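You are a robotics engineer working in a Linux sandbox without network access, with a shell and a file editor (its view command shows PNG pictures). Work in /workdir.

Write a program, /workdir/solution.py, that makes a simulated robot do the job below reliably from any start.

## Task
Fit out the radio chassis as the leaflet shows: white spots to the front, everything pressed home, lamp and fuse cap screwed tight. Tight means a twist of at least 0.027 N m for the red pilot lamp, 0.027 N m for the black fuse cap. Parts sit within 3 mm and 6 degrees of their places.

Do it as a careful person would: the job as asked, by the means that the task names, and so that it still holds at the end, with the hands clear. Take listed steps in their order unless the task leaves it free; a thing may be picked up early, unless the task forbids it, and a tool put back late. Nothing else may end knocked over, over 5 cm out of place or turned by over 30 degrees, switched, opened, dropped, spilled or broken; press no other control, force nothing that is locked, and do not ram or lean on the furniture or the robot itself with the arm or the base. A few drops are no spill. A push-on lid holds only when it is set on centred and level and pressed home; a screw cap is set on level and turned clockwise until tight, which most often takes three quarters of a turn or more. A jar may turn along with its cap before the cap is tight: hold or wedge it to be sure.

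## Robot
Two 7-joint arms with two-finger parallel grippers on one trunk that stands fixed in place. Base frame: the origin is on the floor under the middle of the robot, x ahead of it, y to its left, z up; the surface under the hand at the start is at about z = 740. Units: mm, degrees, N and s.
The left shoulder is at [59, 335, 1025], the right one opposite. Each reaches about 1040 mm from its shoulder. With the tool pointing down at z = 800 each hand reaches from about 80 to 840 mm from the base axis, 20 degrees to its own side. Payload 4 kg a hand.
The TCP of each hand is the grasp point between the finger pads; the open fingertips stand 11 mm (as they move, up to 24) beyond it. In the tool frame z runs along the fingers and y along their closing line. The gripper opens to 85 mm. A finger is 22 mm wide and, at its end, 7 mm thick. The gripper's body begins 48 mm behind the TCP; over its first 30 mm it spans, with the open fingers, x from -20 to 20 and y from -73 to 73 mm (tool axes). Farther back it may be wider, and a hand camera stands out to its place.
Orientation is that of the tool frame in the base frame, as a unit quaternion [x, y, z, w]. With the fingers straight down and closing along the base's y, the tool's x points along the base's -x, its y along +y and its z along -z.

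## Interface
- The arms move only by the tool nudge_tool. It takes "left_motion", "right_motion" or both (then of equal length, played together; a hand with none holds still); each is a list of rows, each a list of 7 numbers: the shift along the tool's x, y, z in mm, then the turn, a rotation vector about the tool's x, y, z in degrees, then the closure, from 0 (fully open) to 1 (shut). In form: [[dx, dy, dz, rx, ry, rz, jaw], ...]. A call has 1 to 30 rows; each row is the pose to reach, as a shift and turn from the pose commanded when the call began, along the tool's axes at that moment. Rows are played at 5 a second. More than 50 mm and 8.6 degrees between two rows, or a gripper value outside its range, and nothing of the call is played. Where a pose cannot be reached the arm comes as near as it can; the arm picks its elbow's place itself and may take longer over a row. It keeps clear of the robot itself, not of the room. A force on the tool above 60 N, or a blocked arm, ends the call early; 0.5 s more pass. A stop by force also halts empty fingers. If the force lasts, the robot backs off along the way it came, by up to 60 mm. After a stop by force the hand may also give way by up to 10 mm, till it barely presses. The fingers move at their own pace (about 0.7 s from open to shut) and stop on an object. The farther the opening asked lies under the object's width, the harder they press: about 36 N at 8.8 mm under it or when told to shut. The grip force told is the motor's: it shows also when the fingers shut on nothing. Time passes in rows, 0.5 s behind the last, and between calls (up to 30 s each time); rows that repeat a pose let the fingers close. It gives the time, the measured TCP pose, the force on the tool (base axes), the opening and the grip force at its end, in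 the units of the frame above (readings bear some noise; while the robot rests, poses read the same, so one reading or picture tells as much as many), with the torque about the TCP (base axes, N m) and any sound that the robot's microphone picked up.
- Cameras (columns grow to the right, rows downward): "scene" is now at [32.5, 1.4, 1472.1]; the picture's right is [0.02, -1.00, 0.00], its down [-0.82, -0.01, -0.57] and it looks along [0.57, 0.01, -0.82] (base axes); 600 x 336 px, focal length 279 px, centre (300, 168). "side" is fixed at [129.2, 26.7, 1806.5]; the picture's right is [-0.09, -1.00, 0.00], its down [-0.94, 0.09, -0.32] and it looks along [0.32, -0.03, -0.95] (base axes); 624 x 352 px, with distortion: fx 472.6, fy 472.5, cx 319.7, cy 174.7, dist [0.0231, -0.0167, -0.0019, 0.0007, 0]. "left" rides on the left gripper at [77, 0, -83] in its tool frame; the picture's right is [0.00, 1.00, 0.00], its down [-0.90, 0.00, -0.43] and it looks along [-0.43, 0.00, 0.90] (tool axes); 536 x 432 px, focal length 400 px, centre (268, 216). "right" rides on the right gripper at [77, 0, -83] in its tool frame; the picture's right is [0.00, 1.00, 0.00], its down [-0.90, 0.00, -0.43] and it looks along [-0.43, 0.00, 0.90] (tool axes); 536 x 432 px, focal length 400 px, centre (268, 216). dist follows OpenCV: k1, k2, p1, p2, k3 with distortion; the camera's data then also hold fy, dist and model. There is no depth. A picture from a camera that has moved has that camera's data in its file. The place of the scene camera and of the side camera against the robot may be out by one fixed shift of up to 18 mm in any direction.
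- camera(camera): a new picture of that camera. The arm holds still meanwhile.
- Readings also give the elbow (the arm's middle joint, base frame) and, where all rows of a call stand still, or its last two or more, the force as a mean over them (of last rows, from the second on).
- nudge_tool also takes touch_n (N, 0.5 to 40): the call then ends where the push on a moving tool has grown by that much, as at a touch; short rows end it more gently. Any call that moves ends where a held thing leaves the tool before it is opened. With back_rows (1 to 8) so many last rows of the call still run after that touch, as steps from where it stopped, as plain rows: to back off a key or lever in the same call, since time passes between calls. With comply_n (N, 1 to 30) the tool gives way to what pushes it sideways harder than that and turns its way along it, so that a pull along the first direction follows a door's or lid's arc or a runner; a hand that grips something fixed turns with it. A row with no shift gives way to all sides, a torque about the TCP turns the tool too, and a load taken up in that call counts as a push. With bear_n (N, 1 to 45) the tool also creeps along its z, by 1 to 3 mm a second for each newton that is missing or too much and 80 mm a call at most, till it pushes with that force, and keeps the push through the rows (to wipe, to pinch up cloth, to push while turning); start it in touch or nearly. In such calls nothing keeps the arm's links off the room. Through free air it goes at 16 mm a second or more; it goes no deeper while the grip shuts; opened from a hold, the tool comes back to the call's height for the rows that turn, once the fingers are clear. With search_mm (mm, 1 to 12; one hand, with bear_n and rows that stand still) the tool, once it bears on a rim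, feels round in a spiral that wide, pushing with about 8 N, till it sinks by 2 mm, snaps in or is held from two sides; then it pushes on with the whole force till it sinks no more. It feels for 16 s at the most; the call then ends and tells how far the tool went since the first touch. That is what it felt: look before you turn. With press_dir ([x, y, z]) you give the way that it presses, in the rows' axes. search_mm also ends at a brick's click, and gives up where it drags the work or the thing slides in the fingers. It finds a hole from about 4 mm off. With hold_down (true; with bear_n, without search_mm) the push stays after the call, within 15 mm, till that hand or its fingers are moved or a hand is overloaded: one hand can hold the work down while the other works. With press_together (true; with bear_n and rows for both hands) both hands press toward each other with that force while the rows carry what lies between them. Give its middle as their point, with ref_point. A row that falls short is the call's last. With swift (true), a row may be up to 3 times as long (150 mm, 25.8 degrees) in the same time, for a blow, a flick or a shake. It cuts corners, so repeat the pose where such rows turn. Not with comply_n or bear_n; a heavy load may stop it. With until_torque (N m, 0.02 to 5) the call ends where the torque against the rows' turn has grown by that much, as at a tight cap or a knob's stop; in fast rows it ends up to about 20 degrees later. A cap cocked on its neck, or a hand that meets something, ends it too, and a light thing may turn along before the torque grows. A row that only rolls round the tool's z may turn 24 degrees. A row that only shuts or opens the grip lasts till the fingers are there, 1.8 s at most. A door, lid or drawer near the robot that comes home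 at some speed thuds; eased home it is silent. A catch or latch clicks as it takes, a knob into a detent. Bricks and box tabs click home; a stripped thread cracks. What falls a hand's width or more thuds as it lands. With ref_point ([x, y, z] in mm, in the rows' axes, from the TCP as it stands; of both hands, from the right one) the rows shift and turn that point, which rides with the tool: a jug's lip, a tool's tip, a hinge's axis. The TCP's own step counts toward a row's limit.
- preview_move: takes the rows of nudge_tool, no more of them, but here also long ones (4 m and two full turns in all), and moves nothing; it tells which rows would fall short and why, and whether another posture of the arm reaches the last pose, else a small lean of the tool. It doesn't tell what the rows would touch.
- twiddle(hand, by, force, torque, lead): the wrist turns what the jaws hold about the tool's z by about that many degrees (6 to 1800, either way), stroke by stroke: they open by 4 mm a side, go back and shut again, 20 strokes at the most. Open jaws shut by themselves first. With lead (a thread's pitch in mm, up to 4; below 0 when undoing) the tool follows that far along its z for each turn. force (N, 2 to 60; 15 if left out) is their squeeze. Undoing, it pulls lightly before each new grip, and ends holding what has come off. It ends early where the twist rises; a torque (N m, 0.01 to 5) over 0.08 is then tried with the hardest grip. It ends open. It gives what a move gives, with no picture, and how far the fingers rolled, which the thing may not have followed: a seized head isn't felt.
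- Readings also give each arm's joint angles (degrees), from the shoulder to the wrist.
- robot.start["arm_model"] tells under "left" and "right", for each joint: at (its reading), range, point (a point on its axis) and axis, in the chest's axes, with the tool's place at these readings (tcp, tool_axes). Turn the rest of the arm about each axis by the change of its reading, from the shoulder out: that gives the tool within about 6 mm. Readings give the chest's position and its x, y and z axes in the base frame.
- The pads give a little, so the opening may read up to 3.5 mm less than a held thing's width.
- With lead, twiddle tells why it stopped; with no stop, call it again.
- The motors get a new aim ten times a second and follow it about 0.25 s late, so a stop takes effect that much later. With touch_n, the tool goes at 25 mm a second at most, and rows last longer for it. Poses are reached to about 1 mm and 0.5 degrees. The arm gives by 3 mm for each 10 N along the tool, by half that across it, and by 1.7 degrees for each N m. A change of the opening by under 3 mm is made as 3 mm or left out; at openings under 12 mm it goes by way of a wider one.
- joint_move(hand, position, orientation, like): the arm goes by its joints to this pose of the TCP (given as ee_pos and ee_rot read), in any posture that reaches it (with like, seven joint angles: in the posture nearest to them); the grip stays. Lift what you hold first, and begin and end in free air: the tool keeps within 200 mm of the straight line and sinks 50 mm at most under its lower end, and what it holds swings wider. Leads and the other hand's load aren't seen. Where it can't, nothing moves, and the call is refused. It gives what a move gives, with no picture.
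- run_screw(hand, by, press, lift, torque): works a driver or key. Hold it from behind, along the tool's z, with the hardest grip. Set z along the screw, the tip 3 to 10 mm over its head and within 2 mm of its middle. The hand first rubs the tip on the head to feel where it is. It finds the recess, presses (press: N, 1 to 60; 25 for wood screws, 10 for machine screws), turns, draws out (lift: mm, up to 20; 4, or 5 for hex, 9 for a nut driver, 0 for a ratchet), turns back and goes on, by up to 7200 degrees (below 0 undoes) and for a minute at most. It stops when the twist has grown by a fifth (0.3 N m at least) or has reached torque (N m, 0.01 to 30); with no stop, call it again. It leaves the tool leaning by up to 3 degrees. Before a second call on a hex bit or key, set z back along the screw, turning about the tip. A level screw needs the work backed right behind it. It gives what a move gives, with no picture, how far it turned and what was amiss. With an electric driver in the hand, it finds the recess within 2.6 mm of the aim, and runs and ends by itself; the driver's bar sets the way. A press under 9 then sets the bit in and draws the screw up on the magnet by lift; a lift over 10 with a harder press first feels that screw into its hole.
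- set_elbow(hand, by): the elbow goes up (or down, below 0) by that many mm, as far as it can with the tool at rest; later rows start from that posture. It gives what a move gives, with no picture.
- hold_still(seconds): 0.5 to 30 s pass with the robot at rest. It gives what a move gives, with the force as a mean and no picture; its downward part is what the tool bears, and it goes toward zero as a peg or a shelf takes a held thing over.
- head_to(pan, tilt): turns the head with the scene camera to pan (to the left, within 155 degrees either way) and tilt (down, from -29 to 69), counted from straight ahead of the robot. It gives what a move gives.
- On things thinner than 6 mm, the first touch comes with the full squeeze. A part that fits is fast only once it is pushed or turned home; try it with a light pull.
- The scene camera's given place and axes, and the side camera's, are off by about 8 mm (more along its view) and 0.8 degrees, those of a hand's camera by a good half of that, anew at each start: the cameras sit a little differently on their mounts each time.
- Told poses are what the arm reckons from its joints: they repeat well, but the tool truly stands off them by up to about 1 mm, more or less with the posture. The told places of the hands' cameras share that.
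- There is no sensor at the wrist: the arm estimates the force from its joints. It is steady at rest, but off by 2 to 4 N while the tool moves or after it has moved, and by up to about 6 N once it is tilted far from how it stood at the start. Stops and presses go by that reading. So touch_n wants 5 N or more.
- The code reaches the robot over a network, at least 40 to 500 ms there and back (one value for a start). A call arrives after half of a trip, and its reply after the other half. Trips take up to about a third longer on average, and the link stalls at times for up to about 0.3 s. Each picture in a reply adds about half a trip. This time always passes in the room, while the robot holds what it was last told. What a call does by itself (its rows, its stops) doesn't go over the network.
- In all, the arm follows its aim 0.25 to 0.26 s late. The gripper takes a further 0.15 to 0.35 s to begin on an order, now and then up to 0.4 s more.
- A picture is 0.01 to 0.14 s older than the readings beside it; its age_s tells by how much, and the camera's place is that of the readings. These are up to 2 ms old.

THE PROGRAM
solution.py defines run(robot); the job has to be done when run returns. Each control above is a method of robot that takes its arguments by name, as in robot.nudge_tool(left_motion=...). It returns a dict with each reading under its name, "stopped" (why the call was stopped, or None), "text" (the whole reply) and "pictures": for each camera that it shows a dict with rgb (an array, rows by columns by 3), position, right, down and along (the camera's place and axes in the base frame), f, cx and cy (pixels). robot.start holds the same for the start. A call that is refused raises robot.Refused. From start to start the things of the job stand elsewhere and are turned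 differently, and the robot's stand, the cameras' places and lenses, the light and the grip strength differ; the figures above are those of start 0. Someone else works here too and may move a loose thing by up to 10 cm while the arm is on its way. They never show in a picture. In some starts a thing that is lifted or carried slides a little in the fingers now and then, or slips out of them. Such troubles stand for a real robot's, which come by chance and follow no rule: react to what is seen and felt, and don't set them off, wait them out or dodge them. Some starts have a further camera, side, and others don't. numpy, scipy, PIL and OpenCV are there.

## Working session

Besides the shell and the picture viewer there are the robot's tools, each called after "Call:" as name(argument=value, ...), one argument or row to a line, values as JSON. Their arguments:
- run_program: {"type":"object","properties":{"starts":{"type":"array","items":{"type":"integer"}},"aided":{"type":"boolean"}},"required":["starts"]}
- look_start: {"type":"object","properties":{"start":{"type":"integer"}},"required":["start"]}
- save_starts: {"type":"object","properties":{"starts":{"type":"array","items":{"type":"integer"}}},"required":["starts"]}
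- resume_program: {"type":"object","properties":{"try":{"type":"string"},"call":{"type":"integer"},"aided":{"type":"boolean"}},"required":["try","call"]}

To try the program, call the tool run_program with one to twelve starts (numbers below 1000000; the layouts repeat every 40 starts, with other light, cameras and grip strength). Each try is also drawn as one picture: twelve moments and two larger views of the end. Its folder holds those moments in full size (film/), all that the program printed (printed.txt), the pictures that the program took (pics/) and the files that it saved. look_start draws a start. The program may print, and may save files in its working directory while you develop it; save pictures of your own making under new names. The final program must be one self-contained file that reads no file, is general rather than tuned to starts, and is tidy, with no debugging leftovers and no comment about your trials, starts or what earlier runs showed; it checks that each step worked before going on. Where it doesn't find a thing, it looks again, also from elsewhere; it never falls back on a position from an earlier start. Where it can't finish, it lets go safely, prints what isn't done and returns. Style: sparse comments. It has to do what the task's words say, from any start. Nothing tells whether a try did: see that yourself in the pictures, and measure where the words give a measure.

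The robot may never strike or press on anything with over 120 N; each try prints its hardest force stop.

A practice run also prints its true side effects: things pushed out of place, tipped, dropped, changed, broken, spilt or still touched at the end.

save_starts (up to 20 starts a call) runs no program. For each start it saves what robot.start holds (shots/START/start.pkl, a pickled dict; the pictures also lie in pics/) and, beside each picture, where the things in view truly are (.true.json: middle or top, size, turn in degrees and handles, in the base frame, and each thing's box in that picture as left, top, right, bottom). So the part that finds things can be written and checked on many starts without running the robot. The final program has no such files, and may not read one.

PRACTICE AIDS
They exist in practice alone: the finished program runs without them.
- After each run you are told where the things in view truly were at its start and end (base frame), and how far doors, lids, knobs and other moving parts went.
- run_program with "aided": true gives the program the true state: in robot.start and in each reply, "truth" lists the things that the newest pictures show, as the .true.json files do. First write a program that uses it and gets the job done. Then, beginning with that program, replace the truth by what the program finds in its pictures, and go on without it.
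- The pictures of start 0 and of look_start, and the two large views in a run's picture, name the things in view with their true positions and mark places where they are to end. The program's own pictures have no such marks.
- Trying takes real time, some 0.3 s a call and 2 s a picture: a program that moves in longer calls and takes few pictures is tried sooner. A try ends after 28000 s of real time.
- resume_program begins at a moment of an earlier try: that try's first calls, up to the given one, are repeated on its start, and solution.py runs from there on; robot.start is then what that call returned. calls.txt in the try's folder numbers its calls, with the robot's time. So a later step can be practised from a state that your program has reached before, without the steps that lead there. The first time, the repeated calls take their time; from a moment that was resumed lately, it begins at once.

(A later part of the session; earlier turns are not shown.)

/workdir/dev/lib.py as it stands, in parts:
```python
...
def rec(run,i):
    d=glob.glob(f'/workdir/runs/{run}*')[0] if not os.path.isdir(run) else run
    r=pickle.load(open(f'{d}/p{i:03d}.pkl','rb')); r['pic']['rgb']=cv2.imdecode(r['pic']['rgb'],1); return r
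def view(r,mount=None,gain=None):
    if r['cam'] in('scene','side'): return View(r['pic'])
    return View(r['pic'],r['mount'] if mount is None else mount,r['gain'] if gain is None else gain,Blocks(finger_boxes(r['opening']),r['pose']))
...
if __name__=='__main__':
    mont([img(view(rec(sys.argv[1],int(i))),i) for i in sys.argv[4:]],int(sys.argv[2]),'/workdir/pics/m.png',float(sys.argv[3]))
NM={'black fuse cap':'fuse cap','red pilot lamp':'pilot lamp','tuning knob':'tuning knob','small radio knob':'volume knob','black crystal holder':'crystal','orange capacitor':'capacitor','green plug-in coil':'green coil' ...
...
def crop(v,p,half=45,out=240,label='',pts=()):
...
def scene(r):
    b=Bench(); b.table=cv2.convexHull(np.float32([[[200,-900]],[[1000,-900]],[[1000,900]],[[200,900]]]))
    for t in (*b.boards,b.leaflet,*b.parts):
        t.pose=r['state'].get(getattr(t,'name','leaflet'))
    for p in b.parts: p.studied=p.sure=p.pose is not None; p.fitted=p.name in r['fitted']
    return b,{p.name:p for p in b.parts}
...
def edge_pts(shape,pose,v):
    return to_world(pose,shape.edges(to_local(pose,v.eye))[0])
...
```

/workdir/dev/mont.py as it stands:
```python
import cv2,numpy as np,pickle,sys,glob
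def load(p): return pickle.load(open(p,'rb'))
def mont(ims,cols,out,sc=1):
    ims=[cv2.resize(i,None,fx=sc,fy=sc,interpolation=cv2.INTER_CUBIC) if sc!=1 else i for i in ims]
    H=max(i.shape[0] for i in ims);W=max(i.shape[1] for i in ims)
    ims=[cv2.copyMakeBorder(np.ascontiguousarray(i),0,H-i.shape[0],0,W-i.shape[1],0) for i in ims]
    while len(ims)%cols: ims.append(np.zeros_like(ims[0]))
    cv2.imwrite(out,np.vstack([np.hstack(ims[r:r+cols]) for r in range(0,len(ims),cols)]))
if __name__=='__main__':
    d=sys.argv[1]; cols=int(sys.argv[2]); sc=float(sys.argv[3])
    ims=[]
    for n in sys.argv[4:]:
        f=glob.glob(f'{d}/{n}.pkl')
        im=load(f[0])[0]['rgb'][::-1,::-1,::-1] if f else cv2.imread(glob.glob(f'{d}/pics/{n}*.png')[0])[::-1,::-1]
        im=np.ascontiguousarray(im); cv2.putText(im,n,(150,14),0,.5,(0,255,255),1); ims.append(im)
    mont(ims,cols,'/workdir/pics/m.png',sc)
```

View /workdir/pics/leaf.png

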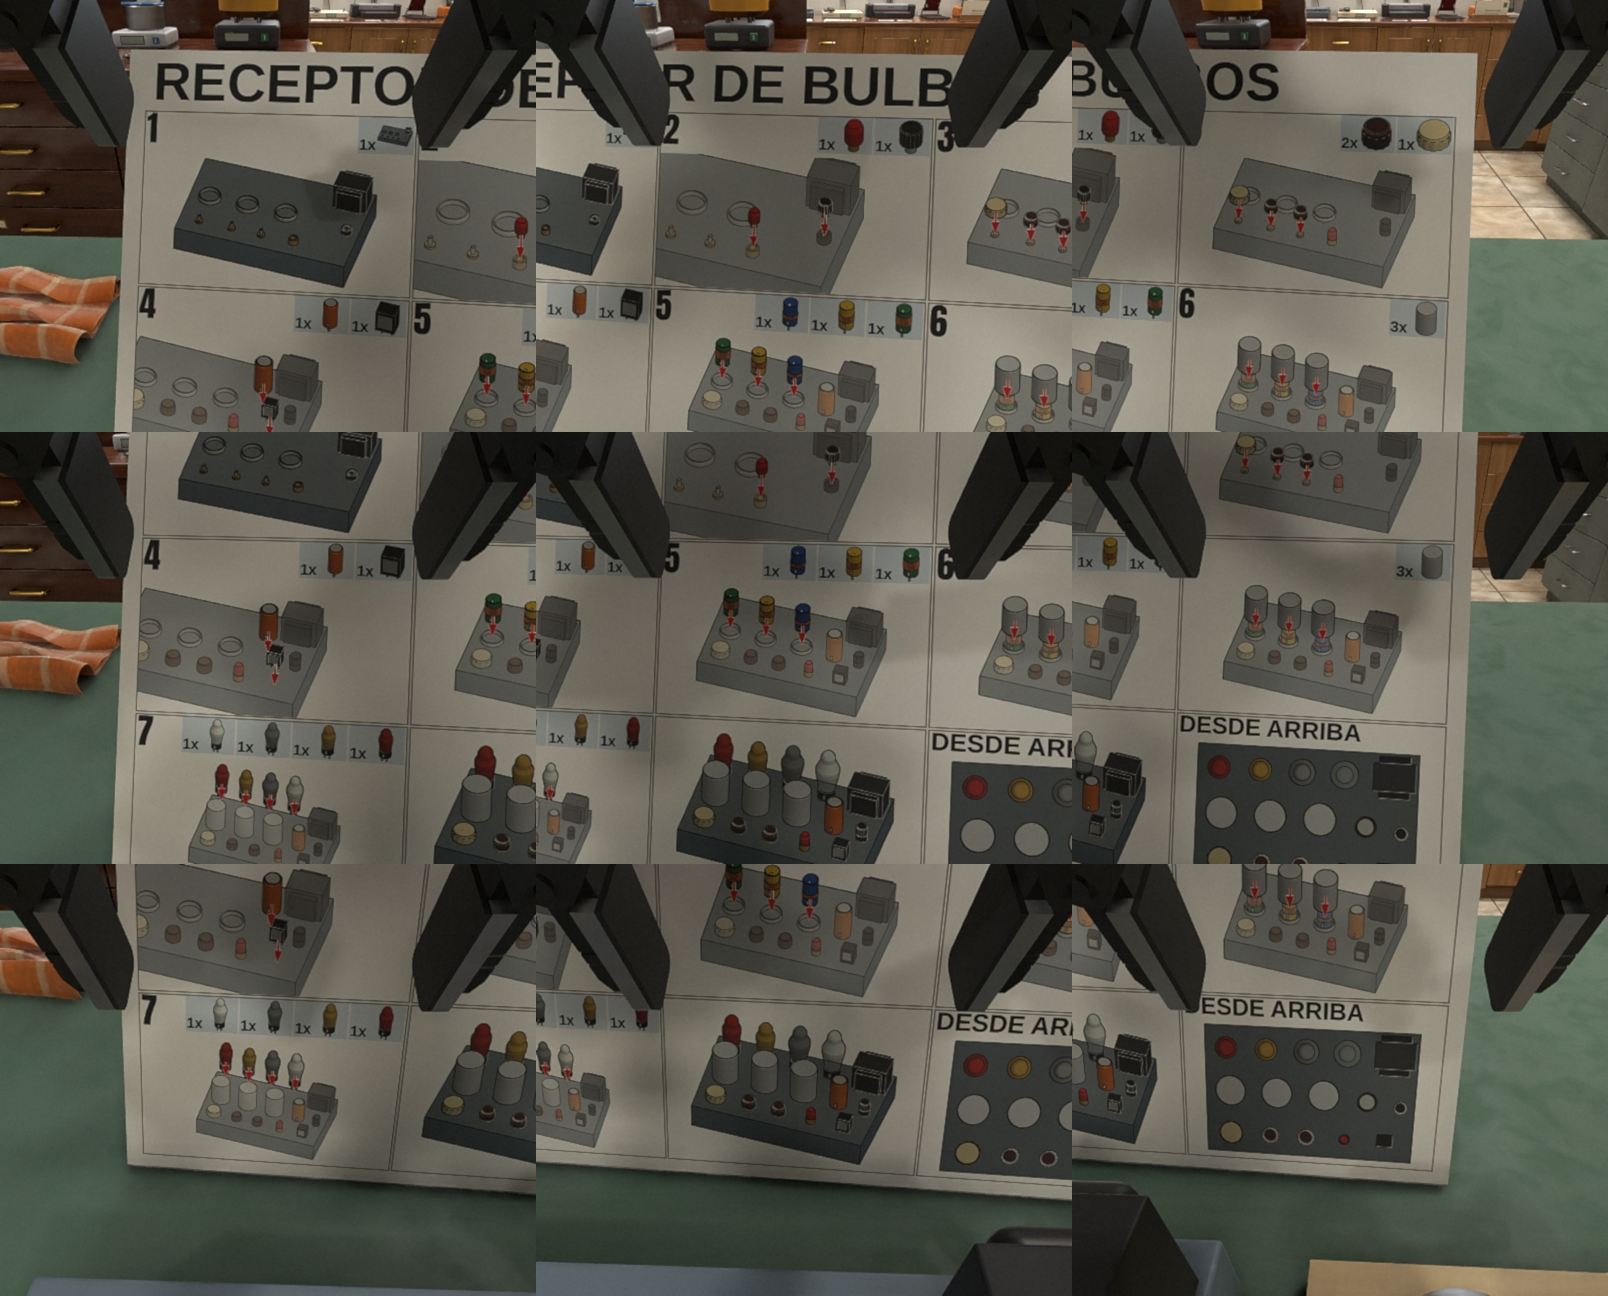

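Call:
run_program(
  starts=[1032,1034,1035,1037,1038,1027,1007,1016,1023,1004,1009,1013],
  aided=false,
)

```text
start 1032: the program ran to its end; ended at 1150 s after 553 calls; force stops 0; side effects: none; picture: runs/020_start1032/film.png
truly, at the start (base frame, mm): radio chassis middle [588.0, -129.0, 793.0], turned -103.0 degrees; black fuse cap middle [469.0, -470.0, 762.0], turned -104.0 degrees; red pilot lamp middle [488.0, -392.0, 764.0], turned -104.0 degrees; tuning knob middle [401.0, -412.0, 768.0], turned -104.0 degrees; small radio knob middle [420.0, -334.0, 768.0], turned -104.0 degrees; small radio knob middle [381.0, -489.0, 768.0], turned -104.0 degrees; black crystal holder middle [622.0, 81.0, 768.0], turned -13.0 degrees; orange capacitor middle [735.0, 68.0, 755.0], turned 159.0 degrees; green plug-in coil middle [731.0, 361.0, 754.0], turned -76.0 degrees; yellow plug-in coil middle [642.0, 169.0, 778.0], turned -13.0 degrees; blue plug-in coil middle [525.0, 195.0, 778.0], turned -13.0 degrees; screening can middle [585.0, -374.0, 791.0], turned -104.0 degrees; screening can middle [566.0, -452.0, 791.0], turned -104.0 degrees; screening can middle [547.0, -530.0, 791.0], turned -104.0 degrees; red radio valve middle [808.0, 148.0, 756.0], turned 15.0 degrees; gold radio valve middle [468.0, 261.0, 756.0], turned 164.0 degrees
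truly, at the end (base frame, mm): radio chassis middle [588.0, -129.0, 793.0], turned -103.0 degrees; black fuse cap middle [546.0, -261.0, 809.0], turned -68.0 degrees; red pilot lamp middle [509.0, -168.0, 812.0], turned -3.0 degrees; tuning knob middle [548.0, 5.0, 807.0], turned -60.0 degrees; small radio knob middle [534.0, -55.0, 807.0], turned -70.0 degrees; small radio knob middle [522.0, -110.0, 807.0], turned -58.0 degrees; black crystal holder middle [497.0, -229.0, 804.0], turned -103.0 degrees; orange capacitor middle [562.0, -213.0, 818.0], turned -103.0 degrees; green plug-in coil middle [614.0, -10.0, 813.0], turned -103.0 degrees; yellow plug-in coil middle [598.0, -80.0, 813.0], turned -103.0 degrees; blue plug-in coil middle [583.0, -150.0, 813.0], turned -103.0 degrees; screening can middle [614.0, -10.0, 826.0], turned -75.0 degrees; screening can middle [583.0, -150.0, 826.0], turned -71.0 degrees; screening can middle [598.0, -80.0, 826.0], turned -63.0 degrees; red radio valve middle [680.0, -18.0, 829.0], turned -103.0 degrees; gold radio valve middle [667.0, -78.0, 829.0], turned -103.0 degrees
All parts are fitted.
real 1618 cpu 56 pics 106

start 1034: the program ran to its end; ended at 1160 s after 557 calls; force stops 0; side effects: none; picture: runs/020_start1034/film.png
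truly, at the start (base frame, mm): radio chassis middle [478.0, -32.0, 793.0], turned -97.0 degrees; black fuse cap middle [383.0, -371.0, 762.0], turned -95.0 degrees; red pilot lamp middle [391.0, -292.0, 764.0], turned -95.0 degrees; tuning knob middle [308.0, -324.0, 768.0], turned -95.0 degrees; small radio knob middle [315.0, -244.0, 768.0], turned -95.0 degrees; small radio knob middle [300.0, -403.0, 768.0], turned -95.0 degrees; black crystal holder middle [638.0, 381.0, 756.0], turned 82.0 degrees; orange capacitor middle [319.0, 354.0, 755.0], turned -179.0 degrees; green plug-in coil middle [482.0, 320.0, 778.0], turned -97.0 degrees; yellow plug-in coil middle [655.0, 124.0, 754.0], turned 129.0 degrees; blue plug-in coil middle [306.0, 213.0, 754.0], turned 175.0 degrees; screening can middle [484.0, -260.0, 791.0], turned -95.0 degrees; screening can middle [477.0, -340.0, 791.0], turned -95.0 degrees; screening can middle [469.0, -420.0, 791.0], turned -95.0 degrees; red radio valve middle [563.0, 249.0, 793.0], turned -97.0 degrees; gold radio valve middle [659.0, 286.0, 756.0], turned -80.0 degrees
truly, at the end (base frame, mm): radio chassis middle [478.0, -32.0, 793.0], turned -97.0 degrees; black fuse cap middle [448.0, -167.0, 809.0], turned -71.0 degrees; red pilot lamp middle [403.0, -79.0, 812.0], turned 5.0 degrees; tuning knob middle [425.0, 98.0, 807.0], turned -45.0 degrees; small radio knob middle [418.0, 36.0, 807.0], turned -67.0 degrees; small radio knob middle [411.0, -19.0, 807.0], turned -38.0 degrees; black crystal holder middle [397.0, -141.0, 804.0], turned -97.0 degrees; orange capacitor middle [460.0, -119.0, 818.0], turned -97.0 degrees; green plug-in coil middle [493.0, 89.0, 813.0], turned -97.0 degrees; blue plug-in coil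 middle [475.0, -54.0, 813.0], turned -97.0 degrees; screening can middle [475.0, -54.0, 826.0], turned -76.0 degrees; screening can middle [493.0, 89.0, 826.0], turned -46.0 degrees; screening can middle [484.0, 18.0, 826.0], turned -46.0 degrees; red radio valve middle [559.0, 87.0, 829.0], turned -97.0 degrees; gold radio valve middle [551.0, 26.0, 829.0], turned -97.0 degrees; grey radio valve middle [544.0, -34.0, 834.0], turned -97.0 degrees
All parts are fitted.
real 1595 cpu 46 pics 102

start 1035: the program ran to its end; ended at 1303 s after 525 calls; force stops 0; side effects: none; picture: runs/020_start1035/film.png
truly, at the start (base frame, mm): radio chassis middle [621.0, -27.0, 793.0], turned -102.0 degrees; black fuse cap middle [517.0, -373.0, 762.0], turned -97.0 degrees; red pilot lamp middle [526.0, -294.0, 764.0], turned -97.0 degrees; tuning knob middle [442.0, -324.0, 768.0], turned -97.0 degrees; small radio knob middle [451.0, -245.0, 768.0], turned -97.0 degrees; small radio knob middle [432.0, -404.0, 768.0], turned -97.0 degrees; black crystal holder middle [471.0, 241.0, 750.0], turned 6.0 degrees; orange capacitor middle [647.0, 324.0, 782.0], turned 170.0 degrees; green plug-in coil middle [493.0, 349.0, 754.0], turned -17.0 degrees; yellow plug-in coil middle [640.0, 265.0, 778.0], turned -102.0 degrees; blue plug-in coil middle [664.0, 383.0, 778.0], turned -102.0 degrees; screening can middle [620.0, -264.0, 791.0], turned -97.0 degrees; screening can middle [610.0, -344.0, 791.0], turned -97.0 degrees; screening can middle [601.0, -423.0, 791.0], turned -97.0 degrees; red radio valve middle [815.0, 221.0, 756.0], turned 176.0 degrees; gold radio valve middle [752.0, 365.0, 793.0], turned -102.0 degrees
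truly, at the end (base frame, mm): radio chassis middle [621.0, -27.0, 793.0], turned -102.0 degrees; black fuse cap middle [581.0, -160.0, 809.0], turned -69.0 degrees; red pilot lamp middle [543.0, -68.0, 812.0], turned -11.0 degrees; tuning knob middle [579.0, 106.0, 807.0], turned -56.0 degrees; small radio knob middle [566.0, 46.0, 807.0], turned -68.0 degrees; small radio knob middle [555.0, -9.0, 807.0], turned -47.0 degrees; black crystal holder middle [532.0, -129.0, 803.0], turned 78.0 degrees; orange capacitor middle [597.0, -112.0, 818.0], turned -102.0 degrees; green plug-in coil middle [645.0, 93.0, 813.0], turned -102.0 degrees; yellow plug-in coil middle [631.0, 22.0, 813.0], turned -102.0 degrees; blue plug-in coil middle [616.0, -49.0, 813.0], turned -102.0 degrees; screening can middle [631.0, 22.0, 826.0], turned -68.0 degrees; screening can middle [645.0, 93.0, 826.0], turned -34.0 degrees; screening can middle [616.0, -49.0, 826.0], turned -53.0 degrees; red radio valve middle [711.0, 85.0, 829.0], turned -102.0 degrees; gold radio valve middle [699.0, 25.0, 829.0], turned -102.0 degrees
All parts are fitted.
real 2052 cpu 38 pics 94

start 1037: the program ran to its end; ended at 1490 s after 639 calls; force stops 0; side effects: none; picture: runs/020_start1037/film.png
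truly, at the start (base frame, mm): radio chassis middle [578.0, -76.0, 793.0], turned -2.0 degrees; black fuse cap middle [629.0, -416.0, 762.0], turned -72.0 degrees; red pilot lamp middle [605.0, -340.0, 764.0], turned -72.0 degrees; tuning knob middle [541.0, -403.0, 768.0], turned -72.0 degrees; small radio knob middle [516.0, -327.0, 768.0], turned -72.0 degrees; small radio knob middle [566.0, -479.0, 768.0], turned -72.0 degrees; black crystal holder middle [641.0, 245.0, 756.0], turned 107.0 degrees; orange capacitor middle [328.0, 134.0, 755.0], turned 102.0 degrees; green plug-in coil middle [311.0, 242.0, 754.0], turned 170.0 degrees; yellow plug-in coil middle [496.0, 211.0, 778.0], turned -77.0 degrees; blue plug-in coil middle [484.0, 266.0, 778.0], turned 89.0 degrees; screening can middle [678.0, -274.0, 791.0], turned -72.0 degrees; screening can middle [703.0, -350.0, 791.0], turned -72.0 degrees; screening can middle [727.0, -426.0, 791.0], turned -72.0 degrees; red radio valve middle [584.0, 231.0, 793.0], turned -77.0 degrees; gold radio valve middle [424.0, 382.0, 756.0], turned -68.0 degrees
truly, at the end (base frame, mm): radio chassis middle [578.0, -76.0, 793.0], turned -2.0 degrees; black fuse cap middle [715.0, -93.0, 809.0], turned -41.0 degrees; red pilot lamp middle [631.0, -146.0, 812.0], turned -112.0 degrees; tuning knob middle [454.0, -140.0, 807.0], turned -36.0 degrees; small radio knob middle [571.0, -144.0, 807.0], turned -56.0 degrees; small radio knob middle [515.0, -142.0, 807.0], turned -31.0 degrees; black crystal holder middle [693.0, -146.0, 803.0], turned -2.0 degrees; orange capacitor middle [666.0, -85.0, 818.0], turned -2.0 degrees; green plug-in coil middle [456.0, -72.0, 813.0], turned -2.0 degrees; yellow plug-in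 coil middle [528.0, -74.0, 813.0], turned -2.0 degrees; blue plug-in coil middle [600.0, -77.0, 813.0], turned -2.0 degrees; screening can middle [600.0, -77.0, 826.0], turned -56.0 degrees; screening can middle [456.0, -72.0, 826.0], turned -31.0 degrees; screening can middle [528.0, -74.0, 826.0], turned -34.0 degrees; red radio valve middle [452.0, -5.0, 829.0], turned -2.0 degrees; gold radio valve middle [513.0, -8.0, 829.0], turned -2.0 degrees
All parts are fitted.
real 2229 cpu 248 pics 132

start 1038: the program ran to its end; ended at 1215 s after 560 calls; force stops 0; side effects: none; picture: runs/020_start1038/film.png
truly, at the start (base frame, mm): radio chassis middle [621.0, -56.0, 793.0], turned -83.0 degrees; black fuse cap middle [614.0, -423.0, 762.0], turned -83.0 degrees; red pilot lamp middle [604.0, -343.0, 764.0], turned -83.0 degrees; tuning knob middle [529.0, -393.0, 768.0], turned -83.0 degrees; small radio knob middle [519.0, -314.0, 768.0], turned -83.0 degrees; small radio knob middle [539.0, -472.0, 768.0], turned -83.0 degrees; black crystal holder middle [392.0, 262.0, 750.0], turned 172.0 degrees; orange capacitor middle [632.0, 269.0, 782.0], turned 7.0 degrees; green plug-in coil middle [686.0, 351.0, 754.0], turned 5.0 degrees; yellow plug-in coil middle [412.0, 108.0, 754.0], turned -144.0 degrees; blue plug-in coil middle [453.0, 248.0, 778.0], turned 7.0 degrees; screening can middle [688.0, -292.0, 791.0], turned -83.0 degrees; screening can middle [698.0, -372.0, 791.0], turned -83.0 degrees; screening can middle [708.0, -451.0, 791.0], turned -83.0 degrees; red radio valve middle [562.0, 351.0, 793.0], turned 7.0 degrees; gold radio valve middle [443.0, 337.0, 793.0], turned 7.0 degrees
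truly, at the end (base frame, mm): radio chassis middle [621.0, -57.0, 793.0], turned -83.0 degrees; black fuse cap middle [625.0, -195.0, 809.0], turned -57.0 degrees; red pilot lamp middle [560.0, -120.0, 812.0], turned 12.0 degrees; tuning knob middle [539.0, 57.0, 807.0], turned -29.0 degrees; small radio knob middle [546.0, -5.0, 807.0], turned -51.0 degrees; small radio knob middle [553.0, -60.0, 807.0], turned -29.0 degrees; black crystal holder middle [569.0, -181.0, 804.0], turned 97.0 degrees; orange capacitor middle [625.0, -145.0, 818.0], turned -83.0 degrees; green plug-in coil middle [607.0, 65.0, 813.0], turned -83.0 degrees; yellow plug-in coil middle [615.0, -7.0, 813.0], turned -83.0 degrees; blue plug-in coil middle [623.0, -78.0, 813.0], turned -83.0 degrees; screening can middle [615.0, -7.0, 826.0], turned -54.0 degrees; screening can middle [607.0, 65.0, 826.0], turned -39.0 degrees; screening can middle [623.0, -78.0, 826.0], turned -49.0 degrees; red radio valve middle [672.0, 78.0, 829.0], turned -83.0 degrees; gold radio valve middle [679.0, 18.0, 829.0], turned -83.0 degrees
All parts are fitted.
real 1754 cpu 44 pics 101

start 1027: the program ran to its end; ended at 1406 s after 612 calls; force stops 0; side effects: none; picture: runs/020_start1027/film.png
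truly, at the start (base frame, mm): radio chassis middle [465.0, 5.0, 793.0], turned -89.0 degrees; black fuse cap middle [424.0, -349.0, 762.0], turned -93.0 degrees; red pilot lamp middle [428.0, -270.0, 764.0], turned -93.0 degrees; tuning knob middle [346.0, -306.0, 768.0], turned -93.0 degrees; small radio knob middle [350.0, -226.0, 768.0], turned -93.0 degrees; small radio knob middle [343.0, -386.0, 768.0], turned -93.0 degrees; black crystal holder middle [258.0, 282.0, 750.0], turned 14.0 degrees; orange capacitor middle [422.0, 234.0, 782.0], turned -89.0 degrees; green plug-in coil middle [498.0, 573.0, 754.0], turned -118.0 degrees; yellow plug-in coil middle [421.0, 294.0, 778.0], turned -89.0 degrees; blue plug-in coil middle [430.0, 479.0, 754.0], turned 41.0 degrees; screening can middle [520.0, -234.0, 791.0], turned -93.0 degrees; screening can middle [516.0, -314.0, 791.0], turned -93.0 degrees; screening can middle [513.0, -394.0, 791.0], turned -93.0 degrees; red radio valve middle [594.0, 397.0, 756.0], turned 2.0 degrees; gold radio valve middle [252.0, 373.0, 756.0], turned -175.0 degrees
truly, at the end (base frame, mm): radio chassis middle [464.0, 5.0, 793.0], turned -89.0 degrees; black fuse cap middle [454.0, -134.0, 809.0], turned -59.0 degrees; red pilot lamp middle [397.0, -52.0, 812.0], turned 4.0 degrees; tuning knob middle [395.0, 126.0, 807.0], turned -37.0 degrees; small radio knob middle [396.0, 64.0, 807.0], turned -68.0 degrees; small radio knob middle [396.0, 8.0, 807.0], turned -38.0 degrees; black crystal holder middle [400.0, -114.0, 804.0], turned -89.0 degrees; orange capacitor middle [459.0, -84.0, 818.0], turned -89.0 degrees; green plug-in coil middle [463.0, 127.0, 813.0], turned -89.0 degrees; yellow plug-in coil middle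 [464.0, 55.0, 813.0], turned -89.0 degrees; blue plug-in coil middle [465.0, -17.0, 813.0], turned -89.0 degrees; screening can middle [464.0, 55.0, 826.0], turned -67.0 degrees; screening can middle [463.0, 127.0, 826.0], turned -51.0 degrees; screening can middle [465.0, -17.0, 826.0], turned -2.0 degrees; red radio valve middle [529.0, 133.0, 829.0], turned -89.0 degrees; gold radio valve middle [530.0, 72.0, 829.0], turned -89.0 degrees
yellow coil: it slipped out of the fingers
All parts are fitted.
real 2144 cpu 47 pics 114

start 1007: the program ran to its end; ended at 1055 s after 507 calls; force stops 0; side effects: none; picture: runs/020_start1007/film.png
truly, at the start (base frame, mm): radio chassis middle [618.0, 27.0, 793.0], turned -76.0 degrees; black fuse cap middle [659.0, -334.0, 762.0], turned -76.0 degrees; red pilot lamp middle [639.0, -257.0, 764.0], turned -76.0 degrees; tuning knob middle [571.0, -315.0, 768.0], turned -76.0 degrees; small radio knob middle [551.0, -238.0, 768.0], turned -76.0 degrees; small radio knob middle [591.0, -393.0, 768.0], turned -76.0 degrees; black crystal holder middle [356.0, 260.0, 753.0], turned -95.0 degrees; orange capacitor middle [522.0, 240.0, 782.0], turned -76.0 degrees; green plug-in coil middle [508.0, 296.0, 778.0], turned 48.0 degrees; yellow plug-in coil middle [389.0, 150.0, 754.0], turned -123.0 degrees; blue plug-in coil middle [644.0, 420.0, 754.0], turned -30.0 degrees; screening can middle [716.0, -196.0, 791.0], turned -76.0 degrees; screening can middle [736.0, -273.0, 791.0], turned -76.0 degrees; screening can middle [756.0, -351.0, 791.0], turned -76.0 degrees; red radio valve middle [594.0, 320.0, 793.0], turned -76.0 degrees; gold radio valve middle [491.0, 524.0, 756.0], turned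 143.0 degrees
truly, at the end (base frame, mm): radio chassis middle [618.0, 27.0, 793.0], turned -76.0 degrees; black fuse cap middle [640.0, -110.0, 809.0], turned -47.0 degrees; red pilot lamp middle [566.0, -44.0, 812.0], turned 20.0 degrees; tuning knob middle [522.0, 128.0, 807.0], turned -38.0 degrees; small radio knob middle [537.0, 68.0, 807.0], turned -45.0 degrees; small radio knob middle [551.0, 14.0, 807.0], turned -35.0 degrees; black crystal holder middle [583.0, -104.0, 804.0], turned 104.0 degrees; orange capacitor middle [634.0, -60.0, 818.0], turned -76.0 degrees; green plug-in coil middle [588.0, 145.0, 813.0], turned -76.0 degrees; yellow plug-in coil middle [605.0, 75.0, 813.0], turned -76.0 degrees; blue plug-in coil middle [623.0, 5.0, 813.0], turned -76.0 degrees; screening can middle [588.0, 145.0, 826.0], turned -31.0 degrees; screening can middle [605.0, 75.0, 826.0], turned -50.0 degrees; screening can middle [623.0, 5.0, 826.0], turned -41.0 degrees; red radio valve middle [650.0, 167.0, 829.0], turned -76.0 degrees; gold radio valve middle [665.0, 108.0, 829.0], turned -76.0 degrees
All parts are fitted.
real 1620 cpu 31 pics 89

start 1016: the program ran to its end; ended at 1212 s after 591 calls; force stops 0; side effects: none; picture: runs/020_start1016/film.png
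truly, at the start (base frame, mm): radio chassis middle [594.0, -31.0, 793.0], turned -170.0 degrees; black fuse cap middle [663.0, -355.0, 762.0], turned -73.0 degrees; red pilot lamp middle [640.0, -278.0, 764.0], turned -73.0 degrees; tuning knob middle [575.0, -340.0, 768.0], turned -73.0 degrees; small radio knob middle [552.0, -263.0, 768.0], turned -73.0 degrees; small radio knob middle [597.0, -416.0, 768.0], turned -73.0 degrees; black crystal holder middle [498.0, 287.0, 768.0], turned -20.0 degrees; orange capacitor middle [540.0, 144.0, 755.0], turned -170.0 degrees; green plug-in coil middle [481.0, 340.0, 778.0], turned -76.0 degrees; yellow plug-in coil middle [323.0, 317.0, 754.0], turned 172.0 degrees; blue plug-in coil middle [466.0, 398.0, 778.0], turned -76.0 degrees; screening can middle [715.0, -214.0, 791.0], turned -73.0 degrees; screening can middle [738.0, -291.0, 791.0], turned -73.0 degrees; screening can middle [760.0, -368.0, 791.0], turned -73.0 degrees; red radio valve middle [438.0, 481.0, 756.0], turned 74.0 degrees; gold radio valve middle [635.0, 474.0, 756.0], turned 4.0 degrees
truly, at the end (base frame, mm): radio chassis middle [594.0, -31.0, 793.0], turned -170.0 degrees; black fuse cap middle [456.0, -43.0, 809.0], turned -40.0 degrees; red pilot lamp middle [528.0, 26.0, 812.0], turned 20.0 degrees; tuning knob middle [703.0, 57.0, 807.0], turned -99.0 degrees; small radio knob middle [642.0, 46.0, 807.0], turned -53.0 degrees; small radio knob middle [587.0, 37.0, 807.0], turned -28.0 degrees; black crystal holder middle [467.0, 14.0, 804.0], turned 10.0 degrees; orange capacitor middle [507.0, -40.0, 818.0], turned -170.0 degrees; green plug-in coil middle [715.0, -10.0, 813.0], turned -170.0 degrees; yellow plug-in coil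 middle [644.0, -22.0, 813.0], turned -170.0 degrees; blue plug-in coil middle [573.0, -35.0, 813.0], turned -170.0 degrees; screening can middle [715.0, -10.0, 826.0], turned -42.0 degrees; screening can middle [644.0, -22.0, 826.0], turned -51.0 degrees; screening can middle [573.0, -35.0, 826.0], turned -38.0 degrees; red radio valve middle [732.0, -74.0, 829.0], turned -170.0 degrees; gold radio valve middle [672.0, -85.0, 829.0], turned -170.0 degrees
All parts are fitted.
real 1689 cpu 41 pics 108

start 1023: the program ran to its end; ended at 1174 s after 537 calls; force stops 0; side effects: none; picture: runs/020_start1023/film.png
truly, at the start (base frame, mm): radio chassis middle [573.0, -8.0, 793.0], turned 68.0 degrees; black fuse cap middle [475.0, -356.0, 762.0], turned -103.0 degrees; red pilot lamp middle [493.0, -278.0, 764.0], turned -103.0 degrees; tuning knob middle [406.0, -299.0, 768.0], turned -103.0 degrees; small radio knob middle [424.0, -221.0, 768.0], turned -103.0 degrees; small radio knob middle [388.0, -377.0, 768.0], turned -103.0 degrees; black crystal holder middle [540.0, 305.0, 768.0], turned -104.0 degrees; orange capacitor middle [493.0, 392.0, 755.0], turned -26.0 degrees; green plug-in coil middle [642.0, 341.0, 778.0], turned -104.0 degrees; yellow plug-in coil middle [627.0, 283.0, 778.0], turned -104.0 degrees; blue plug-in coil middle [648.0, 487.0, 754.0], turned -117.0 degrees; screening can middle [589.0, -259.0, 791.0], turned -103.0 degrees; screening can middle [571.0, -337.0, 791.0], turned -103.0 degrees; screening can middle [553.0, -415.0, 791.0], turned -103.0 degrees; red radio valve middle [760.0, 117.0, 756.0], turned 179.0 degrees; gold radio valve middle [744.0, 378.0, 793.0], turned -104.0 degrees
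truly, at the end (base frame, mm): radio chassis middle [573.0, -8.0, 793.0], turned 68.0 degrees; black fuse cap middle [636.0, 115.0, 809.0], turned -143.0 degrees; red pilot lamp middle [657.0, 18.0, 812.0], turned -16.0 degrees; tuning knob middle [590.0, -147.0, 807.0], turned -95.0 degrees; small radio knob middle [613.0, -90.0, 807.0], turned -100.0 degrees; small radio knob middle [634.0, -38.0, 807.0], turned -74.0 degrees; black crystal holder middle [678.0, 76.0, 803.0], turned -112.0 degrees; orange capacitor middle [611.0, 71.0, 818.0], turned 68.0 degrees; green plug-in coil middle [527.0, -121.0, 813.0], turned 68.0 degrees; yellow plug-in coil middle [554.0, -55.0, 813.0], turned 68.0 degrees; blue plug-in coil middle [581.0, 12.0, 813.0], turned 68.0 degrees; screening can middle [554.0, -55.0, 826.0], turned -75.0 degrees; screening can middle [527.0, -121.0, 826.0], turned -79.0 degrees; screening can middle [581.0, 12.0, 826.0], turned -59.0 degrees; red radio valve middle [463.0, -102.0, 829.0], turned 68.0 degrees; gold radio valve middle [486.0, -45.0, 828.0], turned 68.0 degrees
All parts are fitted.
real 1691 cpu 43 pics 89

start 1004: the program ran to its end; ended at 1354 s after 578 calls; force stops 0; side effects: none; picture: runs/020_start1004/film.png
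truly, at the start (base frame, mm): radio chassis middle [572.0, -77.0, 793.0], turned -78.0 degrees; black fuse cap middle [596.0, -439.0, 762.0], turned -78.0 degrees; red pilot lamp middle [579.0, -361.0, 764.0], turned -78.0 degrees; tuning knob middle [509.0, -416.0, 768.0], turned -78.0 degrees; small radio knob middle [493.0, -338.0, 768.0], turned -78.0 degrees; small radio knob middle [526.0, -495.0, 768.0], turned -78.0 degrees; black crystal holder middle [466.0, 255.0, 768.0], turned -88.0 degrees; orange capacitor middle [663.0, 169.0, 755.0], turned -180.0 degrees; green plug-in coil middle [549.0, 387.0, 772.0], turned 97.0 degrees; yellow plug-in coil middle [473.0, 198.0, 778.0], turned -78.0 degrees; blue plug-in coil middle [316.0, 158.0, 754.0], turned 16.0 degrees; screening can middle [659.0, -303.0, 791.0], turned -78.0 degrees; screening can middle [676.0, -382.0, 791.0], turned -78.0 degrees; screening can middle [692.0, -460.0, 791.0], turned -78.0 degrees; red radio valve middle [561.0, 217.0, 793.0], turned -78.0 degrees; gold radio valve middle [630.0, 400.0, 756.0], turned -113.0 degrees
truly, at the end (base frame, mm): radio chassis middle [572.0, -77.0, 793.0], turned -78.0 degrees; black fuse cap middle [588.0, -215.0, 809.0], turned -50.0 degrees; red pilot lamp middle [517.0, -146.0, 812.0], turned -127.0 degrees; tuning knob middle [480.0, 28.0, 807.0], turned -20.0 degrees; small radio knob middle [493.0, -33.0, 807.0], turned -48.0 degrees; small radio knob middle [504.0, -87.0, 807.0], turned -26.0 degrees; black crystal holder middle [531.0, -206.0, 804.0], turned -78.0 degrees; orange capacitor middle [584.0, -165.0, 818.0], turned -78.0 degrees; green plug-in coil middle [546.0, 42.0, 813.0], turned -78.0 degrees; yellow plug-in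 coil middle [561.0, -28.0, 813.0], turned -78.0 degrees; blue plug-in coil middle [576.0, -99.0, 813.0], turned -78.0 degrees; screening can middle [561.0, -28.0, 826.0], turned -44.0 degrees; screening can middle [576.0, -99.0, 826.0], turned -49.0 degrees; screening can middle [547.0, 42.0, 826.0], turned -31.0 degrees; red radio valve middle [610.0, 62.0, 829.0], turned -78.0 degrees; gold radio valve middle [622.0, 2.0, 829.0], turned -78.0 degrees
crystal: a pose is out of reach
All parts are fitted.
real 1912 cpu 39 pics 99

start 1009: the program ran to its end; ended at 1497 s after 610 calls; force stops 0; side effects: none; picture: runs/020_start1009/film.png
truly, at the start (base frame, mm): radio chassis middle [557.0, -4.0, 793.0], turned -97.0 degrees; black fuse cap middle [486.0, -371.0, 762.0], turned -92.0 degrees; red pilot lamp middle [489.0, -291.0, 764.0], turned -92.0 degrees; tuning knob middle [408.0, -328.0, 768.0], turned -92.0 degrees; small radio knob middle [411.0, -248.0, 768.0], turned -92.0 degrees; small radio knob middle [404.0, -408.0, 768.0], turned -92.0 degrees; black crystal holder middle [437.0, 151.0, 750.0], turned 154.0 degrees; orange capacitor middle [513.0, 490.0, 755.0], turned -69.0 degrees; green plug-in coil middle [387.0, 217.0, 754.0], turned -16.0 degrees; yellow plug-in coil middle [551.0, 288.0, 778.0], turned -97.0 degrees; blue plug-in coil middle [397.0, 420.0, 754.0], turned 176.0 degrees; screening can middle [581.0, -255.0, 791.0], turned -92.0 degrees; screening can middle [578.0, -335.0, 791.0], turned -92.0 degrees; screening can middle [574.0, -415.0, 791.0], turned -92.0 degrees; red radio valve middle [640.0, 278.0, 793.0], turned -97.0 degrees; gold radio valve middle [642.0, 508.0, 756.0], turned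 83.0 degrees
truly, at the end (base frame, mm): radio chassis middle [556.0, -5.0, 793.0], turned -97.0 degrees; black fuse cap middle [528.0, -140.0, 809.0], turned -67.0 degrees; red pilot lamp middle [482.0, -52.0, 812.0], turned 0.0 degrees; tuning knob middle [503.0, 124.0, 807.0], turned -51.0 degrees; small radio knob middle [496.0, 63.0, 807.0], turned -63.0 degrees; small radio knob middle [489.0, 7.0, 807.0], turned -36.0 degrees; black crystal holder middle [477.0, -114.0, 803.0], turned 83.0 degrees; orange capacitor middle [540.0, -91.0, 818.0], turned -97.0 degrees; green plug-in coil middle [571.0, 117.0, 813.0], turned -97.0 degrees; yellow plug-in coil middle [562.0, 45.0, 813.0], turned -97.0 degrees; blue plug-in coil middle [554.0, -26.0, 813.0], turned -97.0 degrees; screening can middle [562.0, 45.0, 826.0], turned -66.0 degrees; screening can middle [571.0, 117.0, 826.0], turned -54.0 degrees; screening can middle [554.0, -26.0, 826.0], turned -54.0 degrees; red radio valve middle [637.0, 114.0, 829.0], turned -97.0 degrees; gold radio valve middle [630.0, 54.0, 829.0], turned -97.0 degrees
All parts are fitted.
real 2094 cpu 44 pics 112

start 1013: the program ran to its end; ended at 836 s after 289 calls; force stops 0; side effects: none; picture: runs/020_start1013/film.png
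truly, at the start (base frame, mm): radio chassis middle [577.0, -162.0, 793.0], turned -4.0 degrees; black fuse cap middle [468.0, -476.0, 762.0], turned -105.0 degrees; red pilot lamp middle [489.0, -399.0, 764.0], turned -105.0 degrees; tuning knob middle [402.0, -416.0, 768.0], turned -105.0 degrees; small radio knob middle [422.0, -339.0, 768.0], turned -105.0 degrees; small radio knob middle [381.0, -494.0, 768.0], turned -105.0 degrees; black crystal holder middle [530.0, 169.0, 768.0], turned -104.0 degrees; orange capacitor middle [602.0, 89.0, 782.0], turned -104.0 degrees; green plug-in coil middle [806.0, 264.0, 754.0], turned -3.0 degrees; yellow plug-in coil middle [573.0, -28.0, 754.0], turned -146.0 degrees; blue plug-in coil middle [772.0, -2.0, 754.0], turned 167.0 degrees; screening can middle [587.0, -383.0, 791.0], turned -105.0 degrees; screening can middle [566.0, -461.0, 791.0], turned -105.0 degrees; screening can middle [545.0, -538.0, 791.0], turned -105.0 degrees; red radio valve middle [806.0, 137.0, 756.0], turned 146.0 degrees; gold radio valve middle [733.0, 241.0, 793.0], turned -104.0 degrees
truly, at the end (base frame, mm): radio chassis middle [577.0, -162.0, 793.0], turned -4.0 degrees; tuning knob middle [450.0, -221.0, 807.0], turned -71.0 degrees; small radio knob middle [512.0, -225.0, 807.0], turned -86.0 degrees; small radio knob middle [568.0, -229.0, 807.0], turned -61.0 degrees; black crystal holder middle [543.0, -33.0, 752.0], turned 134.0 degrees; orange capacitor middle [664.0, -174.0, 818.0], turned -4.0 degrees; green plug-in coil middle [806.0, 264.0, 754.0], turned -3.0 degrees; yellow plug-in coil middle [573.0, -29.0, 754.0], turned -142.0 degrees; blue plug-in coil middle [772.0, -2.0, 754.0], turned 167.0 degrees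; screening can middle [587.0, -383.0, 791.0], turned -105.0 degrees; screening can middle [566.0, -461.0, 791.0], turned -105.0 degrees; screening can middle [545.0, -538.0, 791.0], turned -105.0 degrees; red radio valve middle [806.0, 137.0, 756.0], turned 146.0 degrees; gold radio valve middle [733.0, 241.0, 793.0], turned -104.0 degrees; grey radio valve middle [690.0, 67.0, 798.0], turned -104.0 degrees; clear radio valve middle [646.0, 370.0, 758.0], turned 77.0 degrees
crystal: it slipped out of the fingers
crystal: there is no way to take it
crystal: there is no way to take it
crystal: there is no way to take it
crystal: there is no way to take it
crystal: there is no way to take it
crystal: there is no way to take it
crystal: the hand was stopped on its way down
crystal: there is no way to take it
Stopping: a step of the leaflet could not be finished.
Not done: crystal, blue coil, yellow coil, green coil, can over the green coil, can over the yellow coil, can over the blue coil, clear valve, grey valve, gold valve, red valve.
real 1088 cpu 221 pics 77
```

```bash
cd /workdir && cp -r src bak/src_08; grep -n "plan\|!!\|PIC\|recognise crystal" runs/020_start1013/log.txt | sed -n '/plan crystal/,$p' | cut -c1-200 | head -90
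```

```text
223:    plan crystal FIT right cost=7 w=23/35 tips=[ 0. -0. 14.] from [530. 168. 786.][ -0.  -0. -14.] to [ 691. -236.  821.][  0.   0. -94.] (0.8s)
225:#175 PIC35 right
226:    recognise crystal n=1 merit=0.86 at=[530. 168. 748.] lean=0  (0.1s)
232:!! crystal: it slipped out of the fingers
236:#184 PIC36 right
238:#186 PIC37 right
240:#188 PIC38 right
242:    recognise crystal n=3 merit=0.88 at=[531. -17. 751.] lean=88  (0.8s)
244:#190 PIC39 right
246:#192 PIC40 right
247:    recognise crystal n=2 merit=1.02 at=[531. -17. 751.] lean=88  (0.6s)
248:    plan NONE (22.1s)
249:!! crystal: there is no way to take it
252:#195 PIC41 right
254:#197 PIC42 right
256:#199 PIC43 right
258:    recognise crystal n=3 merit=0.78 at=[531. -17. 750.] lean=89  (0.9s)
260:#201 PIC44 right
263:#204 PIC45 right
264:    recognise crystal n=2 merit=0.93 at=[530. -18. 748.] lean=88  (0.6s)
265:    plan NONE (21.6s)
266:!! crystal: there is no way to take it
269:#207 PIC46 right
271:#209 PIC47 right
273:#211 PIC48 right
275:    recognise crystal n=3 merit=0.67 at=[530. -18. 752.] lean=90  (1.0s)
277:#213 PIC49 right
280:#216 PIC50 right
281:    recognise crystal n=2 merit=0.85 at=[531. -18. 749.] lean=88  (0.6s)
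282:    plan NONE (22.6s)
283:!! crystal: there is no way to take it
286:#219 PIC51 right
288:#221 PIC52 right
290:#223 PIC53 right
292:    recognise crystal n=3 merit=0.66 at=[567. -54. 752.] lean=90  (1.0s)
294:#225 PIC54 right
297:#228 PIC55 right
298:    recognise crystal n=2 merit=0.82 at=[569. -52. 755.] lean=93  (0.6s)
299:    plan NONE (23.3s)
300:!! crystal: there is no way to take it
303:#231 PIC56 right
305:#233 PIC57 right
307:#235 PIC58 right
309:    recognise crystal n=3 merit=0.65 at=[531. -17. 751.] lean=90  (1.0s)
311:#237 PIC59 right
314:#240 PIC60 right
315:    recognise crystal n=2 merit=0.82 at=[531. -17. 751.] lean=90  (0.7s)
316:    plan NONE (25.4s)
317:!! crystal: there is no way to take it
320:#243 PIC61 right
322:#245 PIC62 right
324:#247 PIC63 right
326:    recognise crystal n=3 merit=0.63 at=[531. -17. 751.] lean=90  (1.0s)
328:#249 PIC64 right
330:#251 PIC65 right
331:    recognise crystal n=2 merit=0.75 at=[530. -17. 751.] lean=90  (0.7s)
332:    plan NONE (26.4s)
333:!! crystal: there is no way to take it
336:#254 PIC66 right
338:#256 PIC67 right
340:#258 PIC68 right
342:    recognise crystal n=3 merit=0.64 at=[530. -17. 749.] lean=90  (0.9s)
346:#262 PIC69 right
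348:#264 PIC70 right
349:    recognise crystal n=2 merit=0.68 at=[532. -16. 749.] lean=90  (0.6s)
350:    plan yellow coil LAY left cost=149 w=28/40 tips=[-0. -1. 34.] from [582. -25. 775.][-14.  20. 125.] to [588. 120. 794.][-12.  21. 120.] (23.1s)
354:#268 PIC71 left
358:!! crystal: the hand was stopped on its way down
363:#275 PIC72 left
365:#277 PIC73 left
367:#279 PIC74 left
370:    recognise crystal n=3 merit=0.58 at=[565. -57. 750.] lean=92  (0.8s)
372:#281 PIC75 left
375:#284 PIC76 left
376:    recognise crystal n=2 merit=0.71 at=[567. -56. 751.] lean=93  (0.6s)
377:    plan NONE (21.3s)
378:!! crystal: there is no way to take it
381:!! Stopping: a step of the leaflet could not be finished.
385:!! Not done: crystal, blue coil, yellow coil, green coil, can over the green coil, can over the yellow coil, can over the blue coil, clear valve, grey valve, gold valve, red valve.
386:!! real 1088 cpu 221 pics 77
```

View /workdir/runs/020_start1013/film.png

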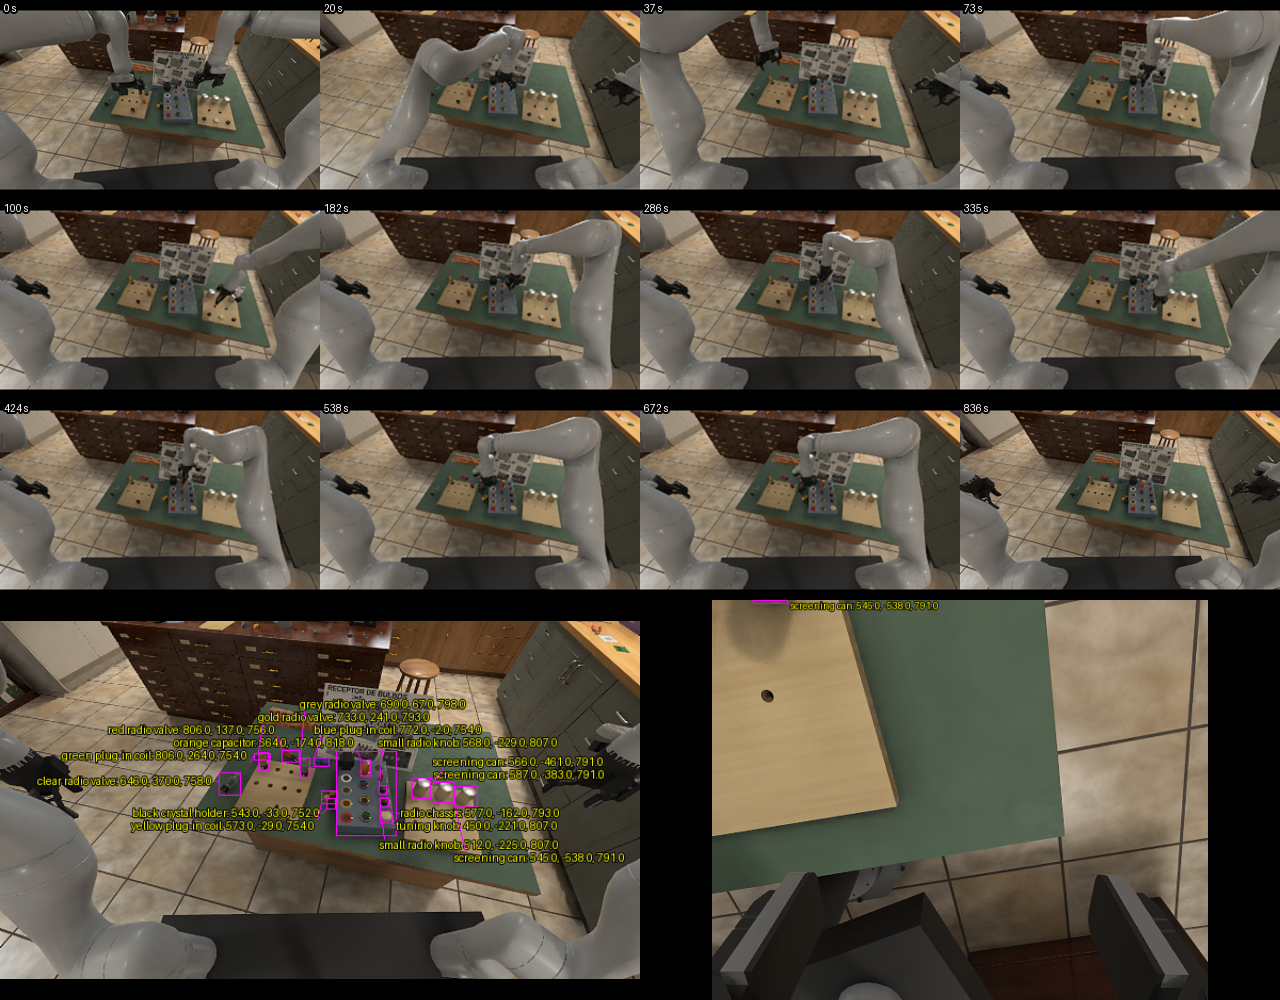

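```bash
cd /workdir && sed -n '223,235p;350,362p' runs/020_start1013/log.txt | cut -c1-230; cd dev; cat > tmp.py <<'E'
from lib import *
ims=[]
for i in (36,37,38,39,40,71):
    r=rec('020_start1013',i); v=view(r); b,P=scene(rec('020_start1013',41 if i<60 else 72))
    ims.append(crop(v,[555,-30,752],65,400,i,[(edge_pts(P[n].shape,P[n].pose,v),(0,0,255)) for n in('crystal','yellow coil')]))
mont(ims,3,'/workdir/pics/m.png',1)
E
python3 tmp.py
```

```text
    plan crystal FIT right cost=7 w=23/35 tips=[ 0. -0. 14.] from [530. 168. 786.][ -0.  -0. -14.] to [ 691. -236.  821.][  0.   0. -94.] (0.8s)
#174 t=445 r nudge12  p=531.4,167.7,836.5 a=-0,0,-14 w=35.7 F=3,-0,1 q=45,64,-4,37,4,79,-62   
#175 PIC35 right
    recognise crystal n=1 merit=0.86 at=[530. 168. 748.] lean=0  (0.1s)
#176 t=446 r nudge1  p=531.3,167.2,836.4 a=-0,0,-14 w=35.7 F=3,-0,0 q=45,64,-4,37,4,79,-62   
#177 t=448 r nudge2 {'touch_n': 9} p=530.5,167.3,785.9 a=-0,0,-14 w=35.7 F=4,-0,2 q=45,67,-4,41,4,73,-62   
#178 t=450 r nudge1  p=530.6,167.6,786.4 a=-0,0,-14 w=23.9 F=3,-0,2 q=45,67,-4,41,4,73,-62   
#179 t=451 r nudge3  p=530.6,167.3,821.2 a=-0,0,-14 w=23.9 F=2,-0,2 q=45,65,-4,38,4,77,-62   
#180 t=453 r nudge16  p=600.1,-9.9,930.8 a=0,-0,-49 w=0.0 F=1,1,-1 q=30,49,-0,52,0,79,-80 thud stopped in row 8 (right hand): the held thing left the tool; the commanded pose is now the measured one 
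!! crystal: it slipped out of the fingers
#181 t=454 r nudge1  p=600.2,-9.5,930.9 a=0,-0,-49 w=19.9 F=1,0,-1 q=30,49,-0,51,0,79,-80   
#182 t=456 r nudge3  p=599.9,-9.6,981.4 a=0,-0,-49 w=19.9 F=1,-0,-1 q=30,48,-0,44,0,87,-80   
#183 t=458 r nudge3  p=599.8,-9.3,929.9 a=-0,0,-45 w=84.8 F=2,-0,-1 q=30,49,-1,52,1,79,-76   
    plan yellow coil LAY left cost=149 w=28/40 tips=[-0. -1. 34.] from [582. -25. 775.][-14.  20. 125.] to [588. 120. 794.][-12.  21. 120.] (23.1s)
#265 t=772 r nudge20  p=380.1,-620.3,1009.5 a=0,0,-25 w=84.8 F=2,-0,1 q=-45,19,-3,90,1,71,16   
#266 t=777 l nudge21  p=596.2,-16.0,859.8 a=-14,20,124 w=40.3 F=0,-0,1 q=31,68,32,33,-48,100,-139   
#267 t=779 l nudge1  p=595.7,-15.4,820.4 a=-14,20,124 w=40.3 F=1,0,0 q=31,70,32,36,-48,96,-136   
#268 PIC71 left
    recognise yellow coil n=1 merit=0.94 at=[556.  -4. 754.] lean=90  (0.3s)
#269 t=780 l nudge1  p=597.5,-15.0,821.0 a=-14,19,127 w=40.3 F=0,0,0 q=31,69,32,38,-48,94,-138   
#270 t=783 l nudge2 {'touch_n': 9} p=579.4,-26.6,775.4 a=-14,20,127 w=40.3 F=1,0,1 q=34,70,31,45,-48,88,-135   
!! crystal: the hand was stopped on its way down
#271 t=784 l nudge1  p=575.7,-27.9,776.2 a=-14,20,127 w=40.3 F=1,0,0 q=34,70,31,46,-48,87,-134   
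#272 t=785 l nudge1  p=575.9,-28.2,776.4 a=-14,20,126 w=50.4 F=0,0,0 q=34,70,30,45,-48,88,-135   
#273 t=786 l nudge3  p=592.6,-15.2,821.8 a=-14,20,126 w=50.4 F=1,-0,-0 q=32,69,32,39,-49,95,-137   
#274 t=789 l nudge9  p=547.2,-35.1,931.9 a=-0,-0,105 w=85.3 F=1,1,-1 q=54,50,41,59,-31,81,-124   
```

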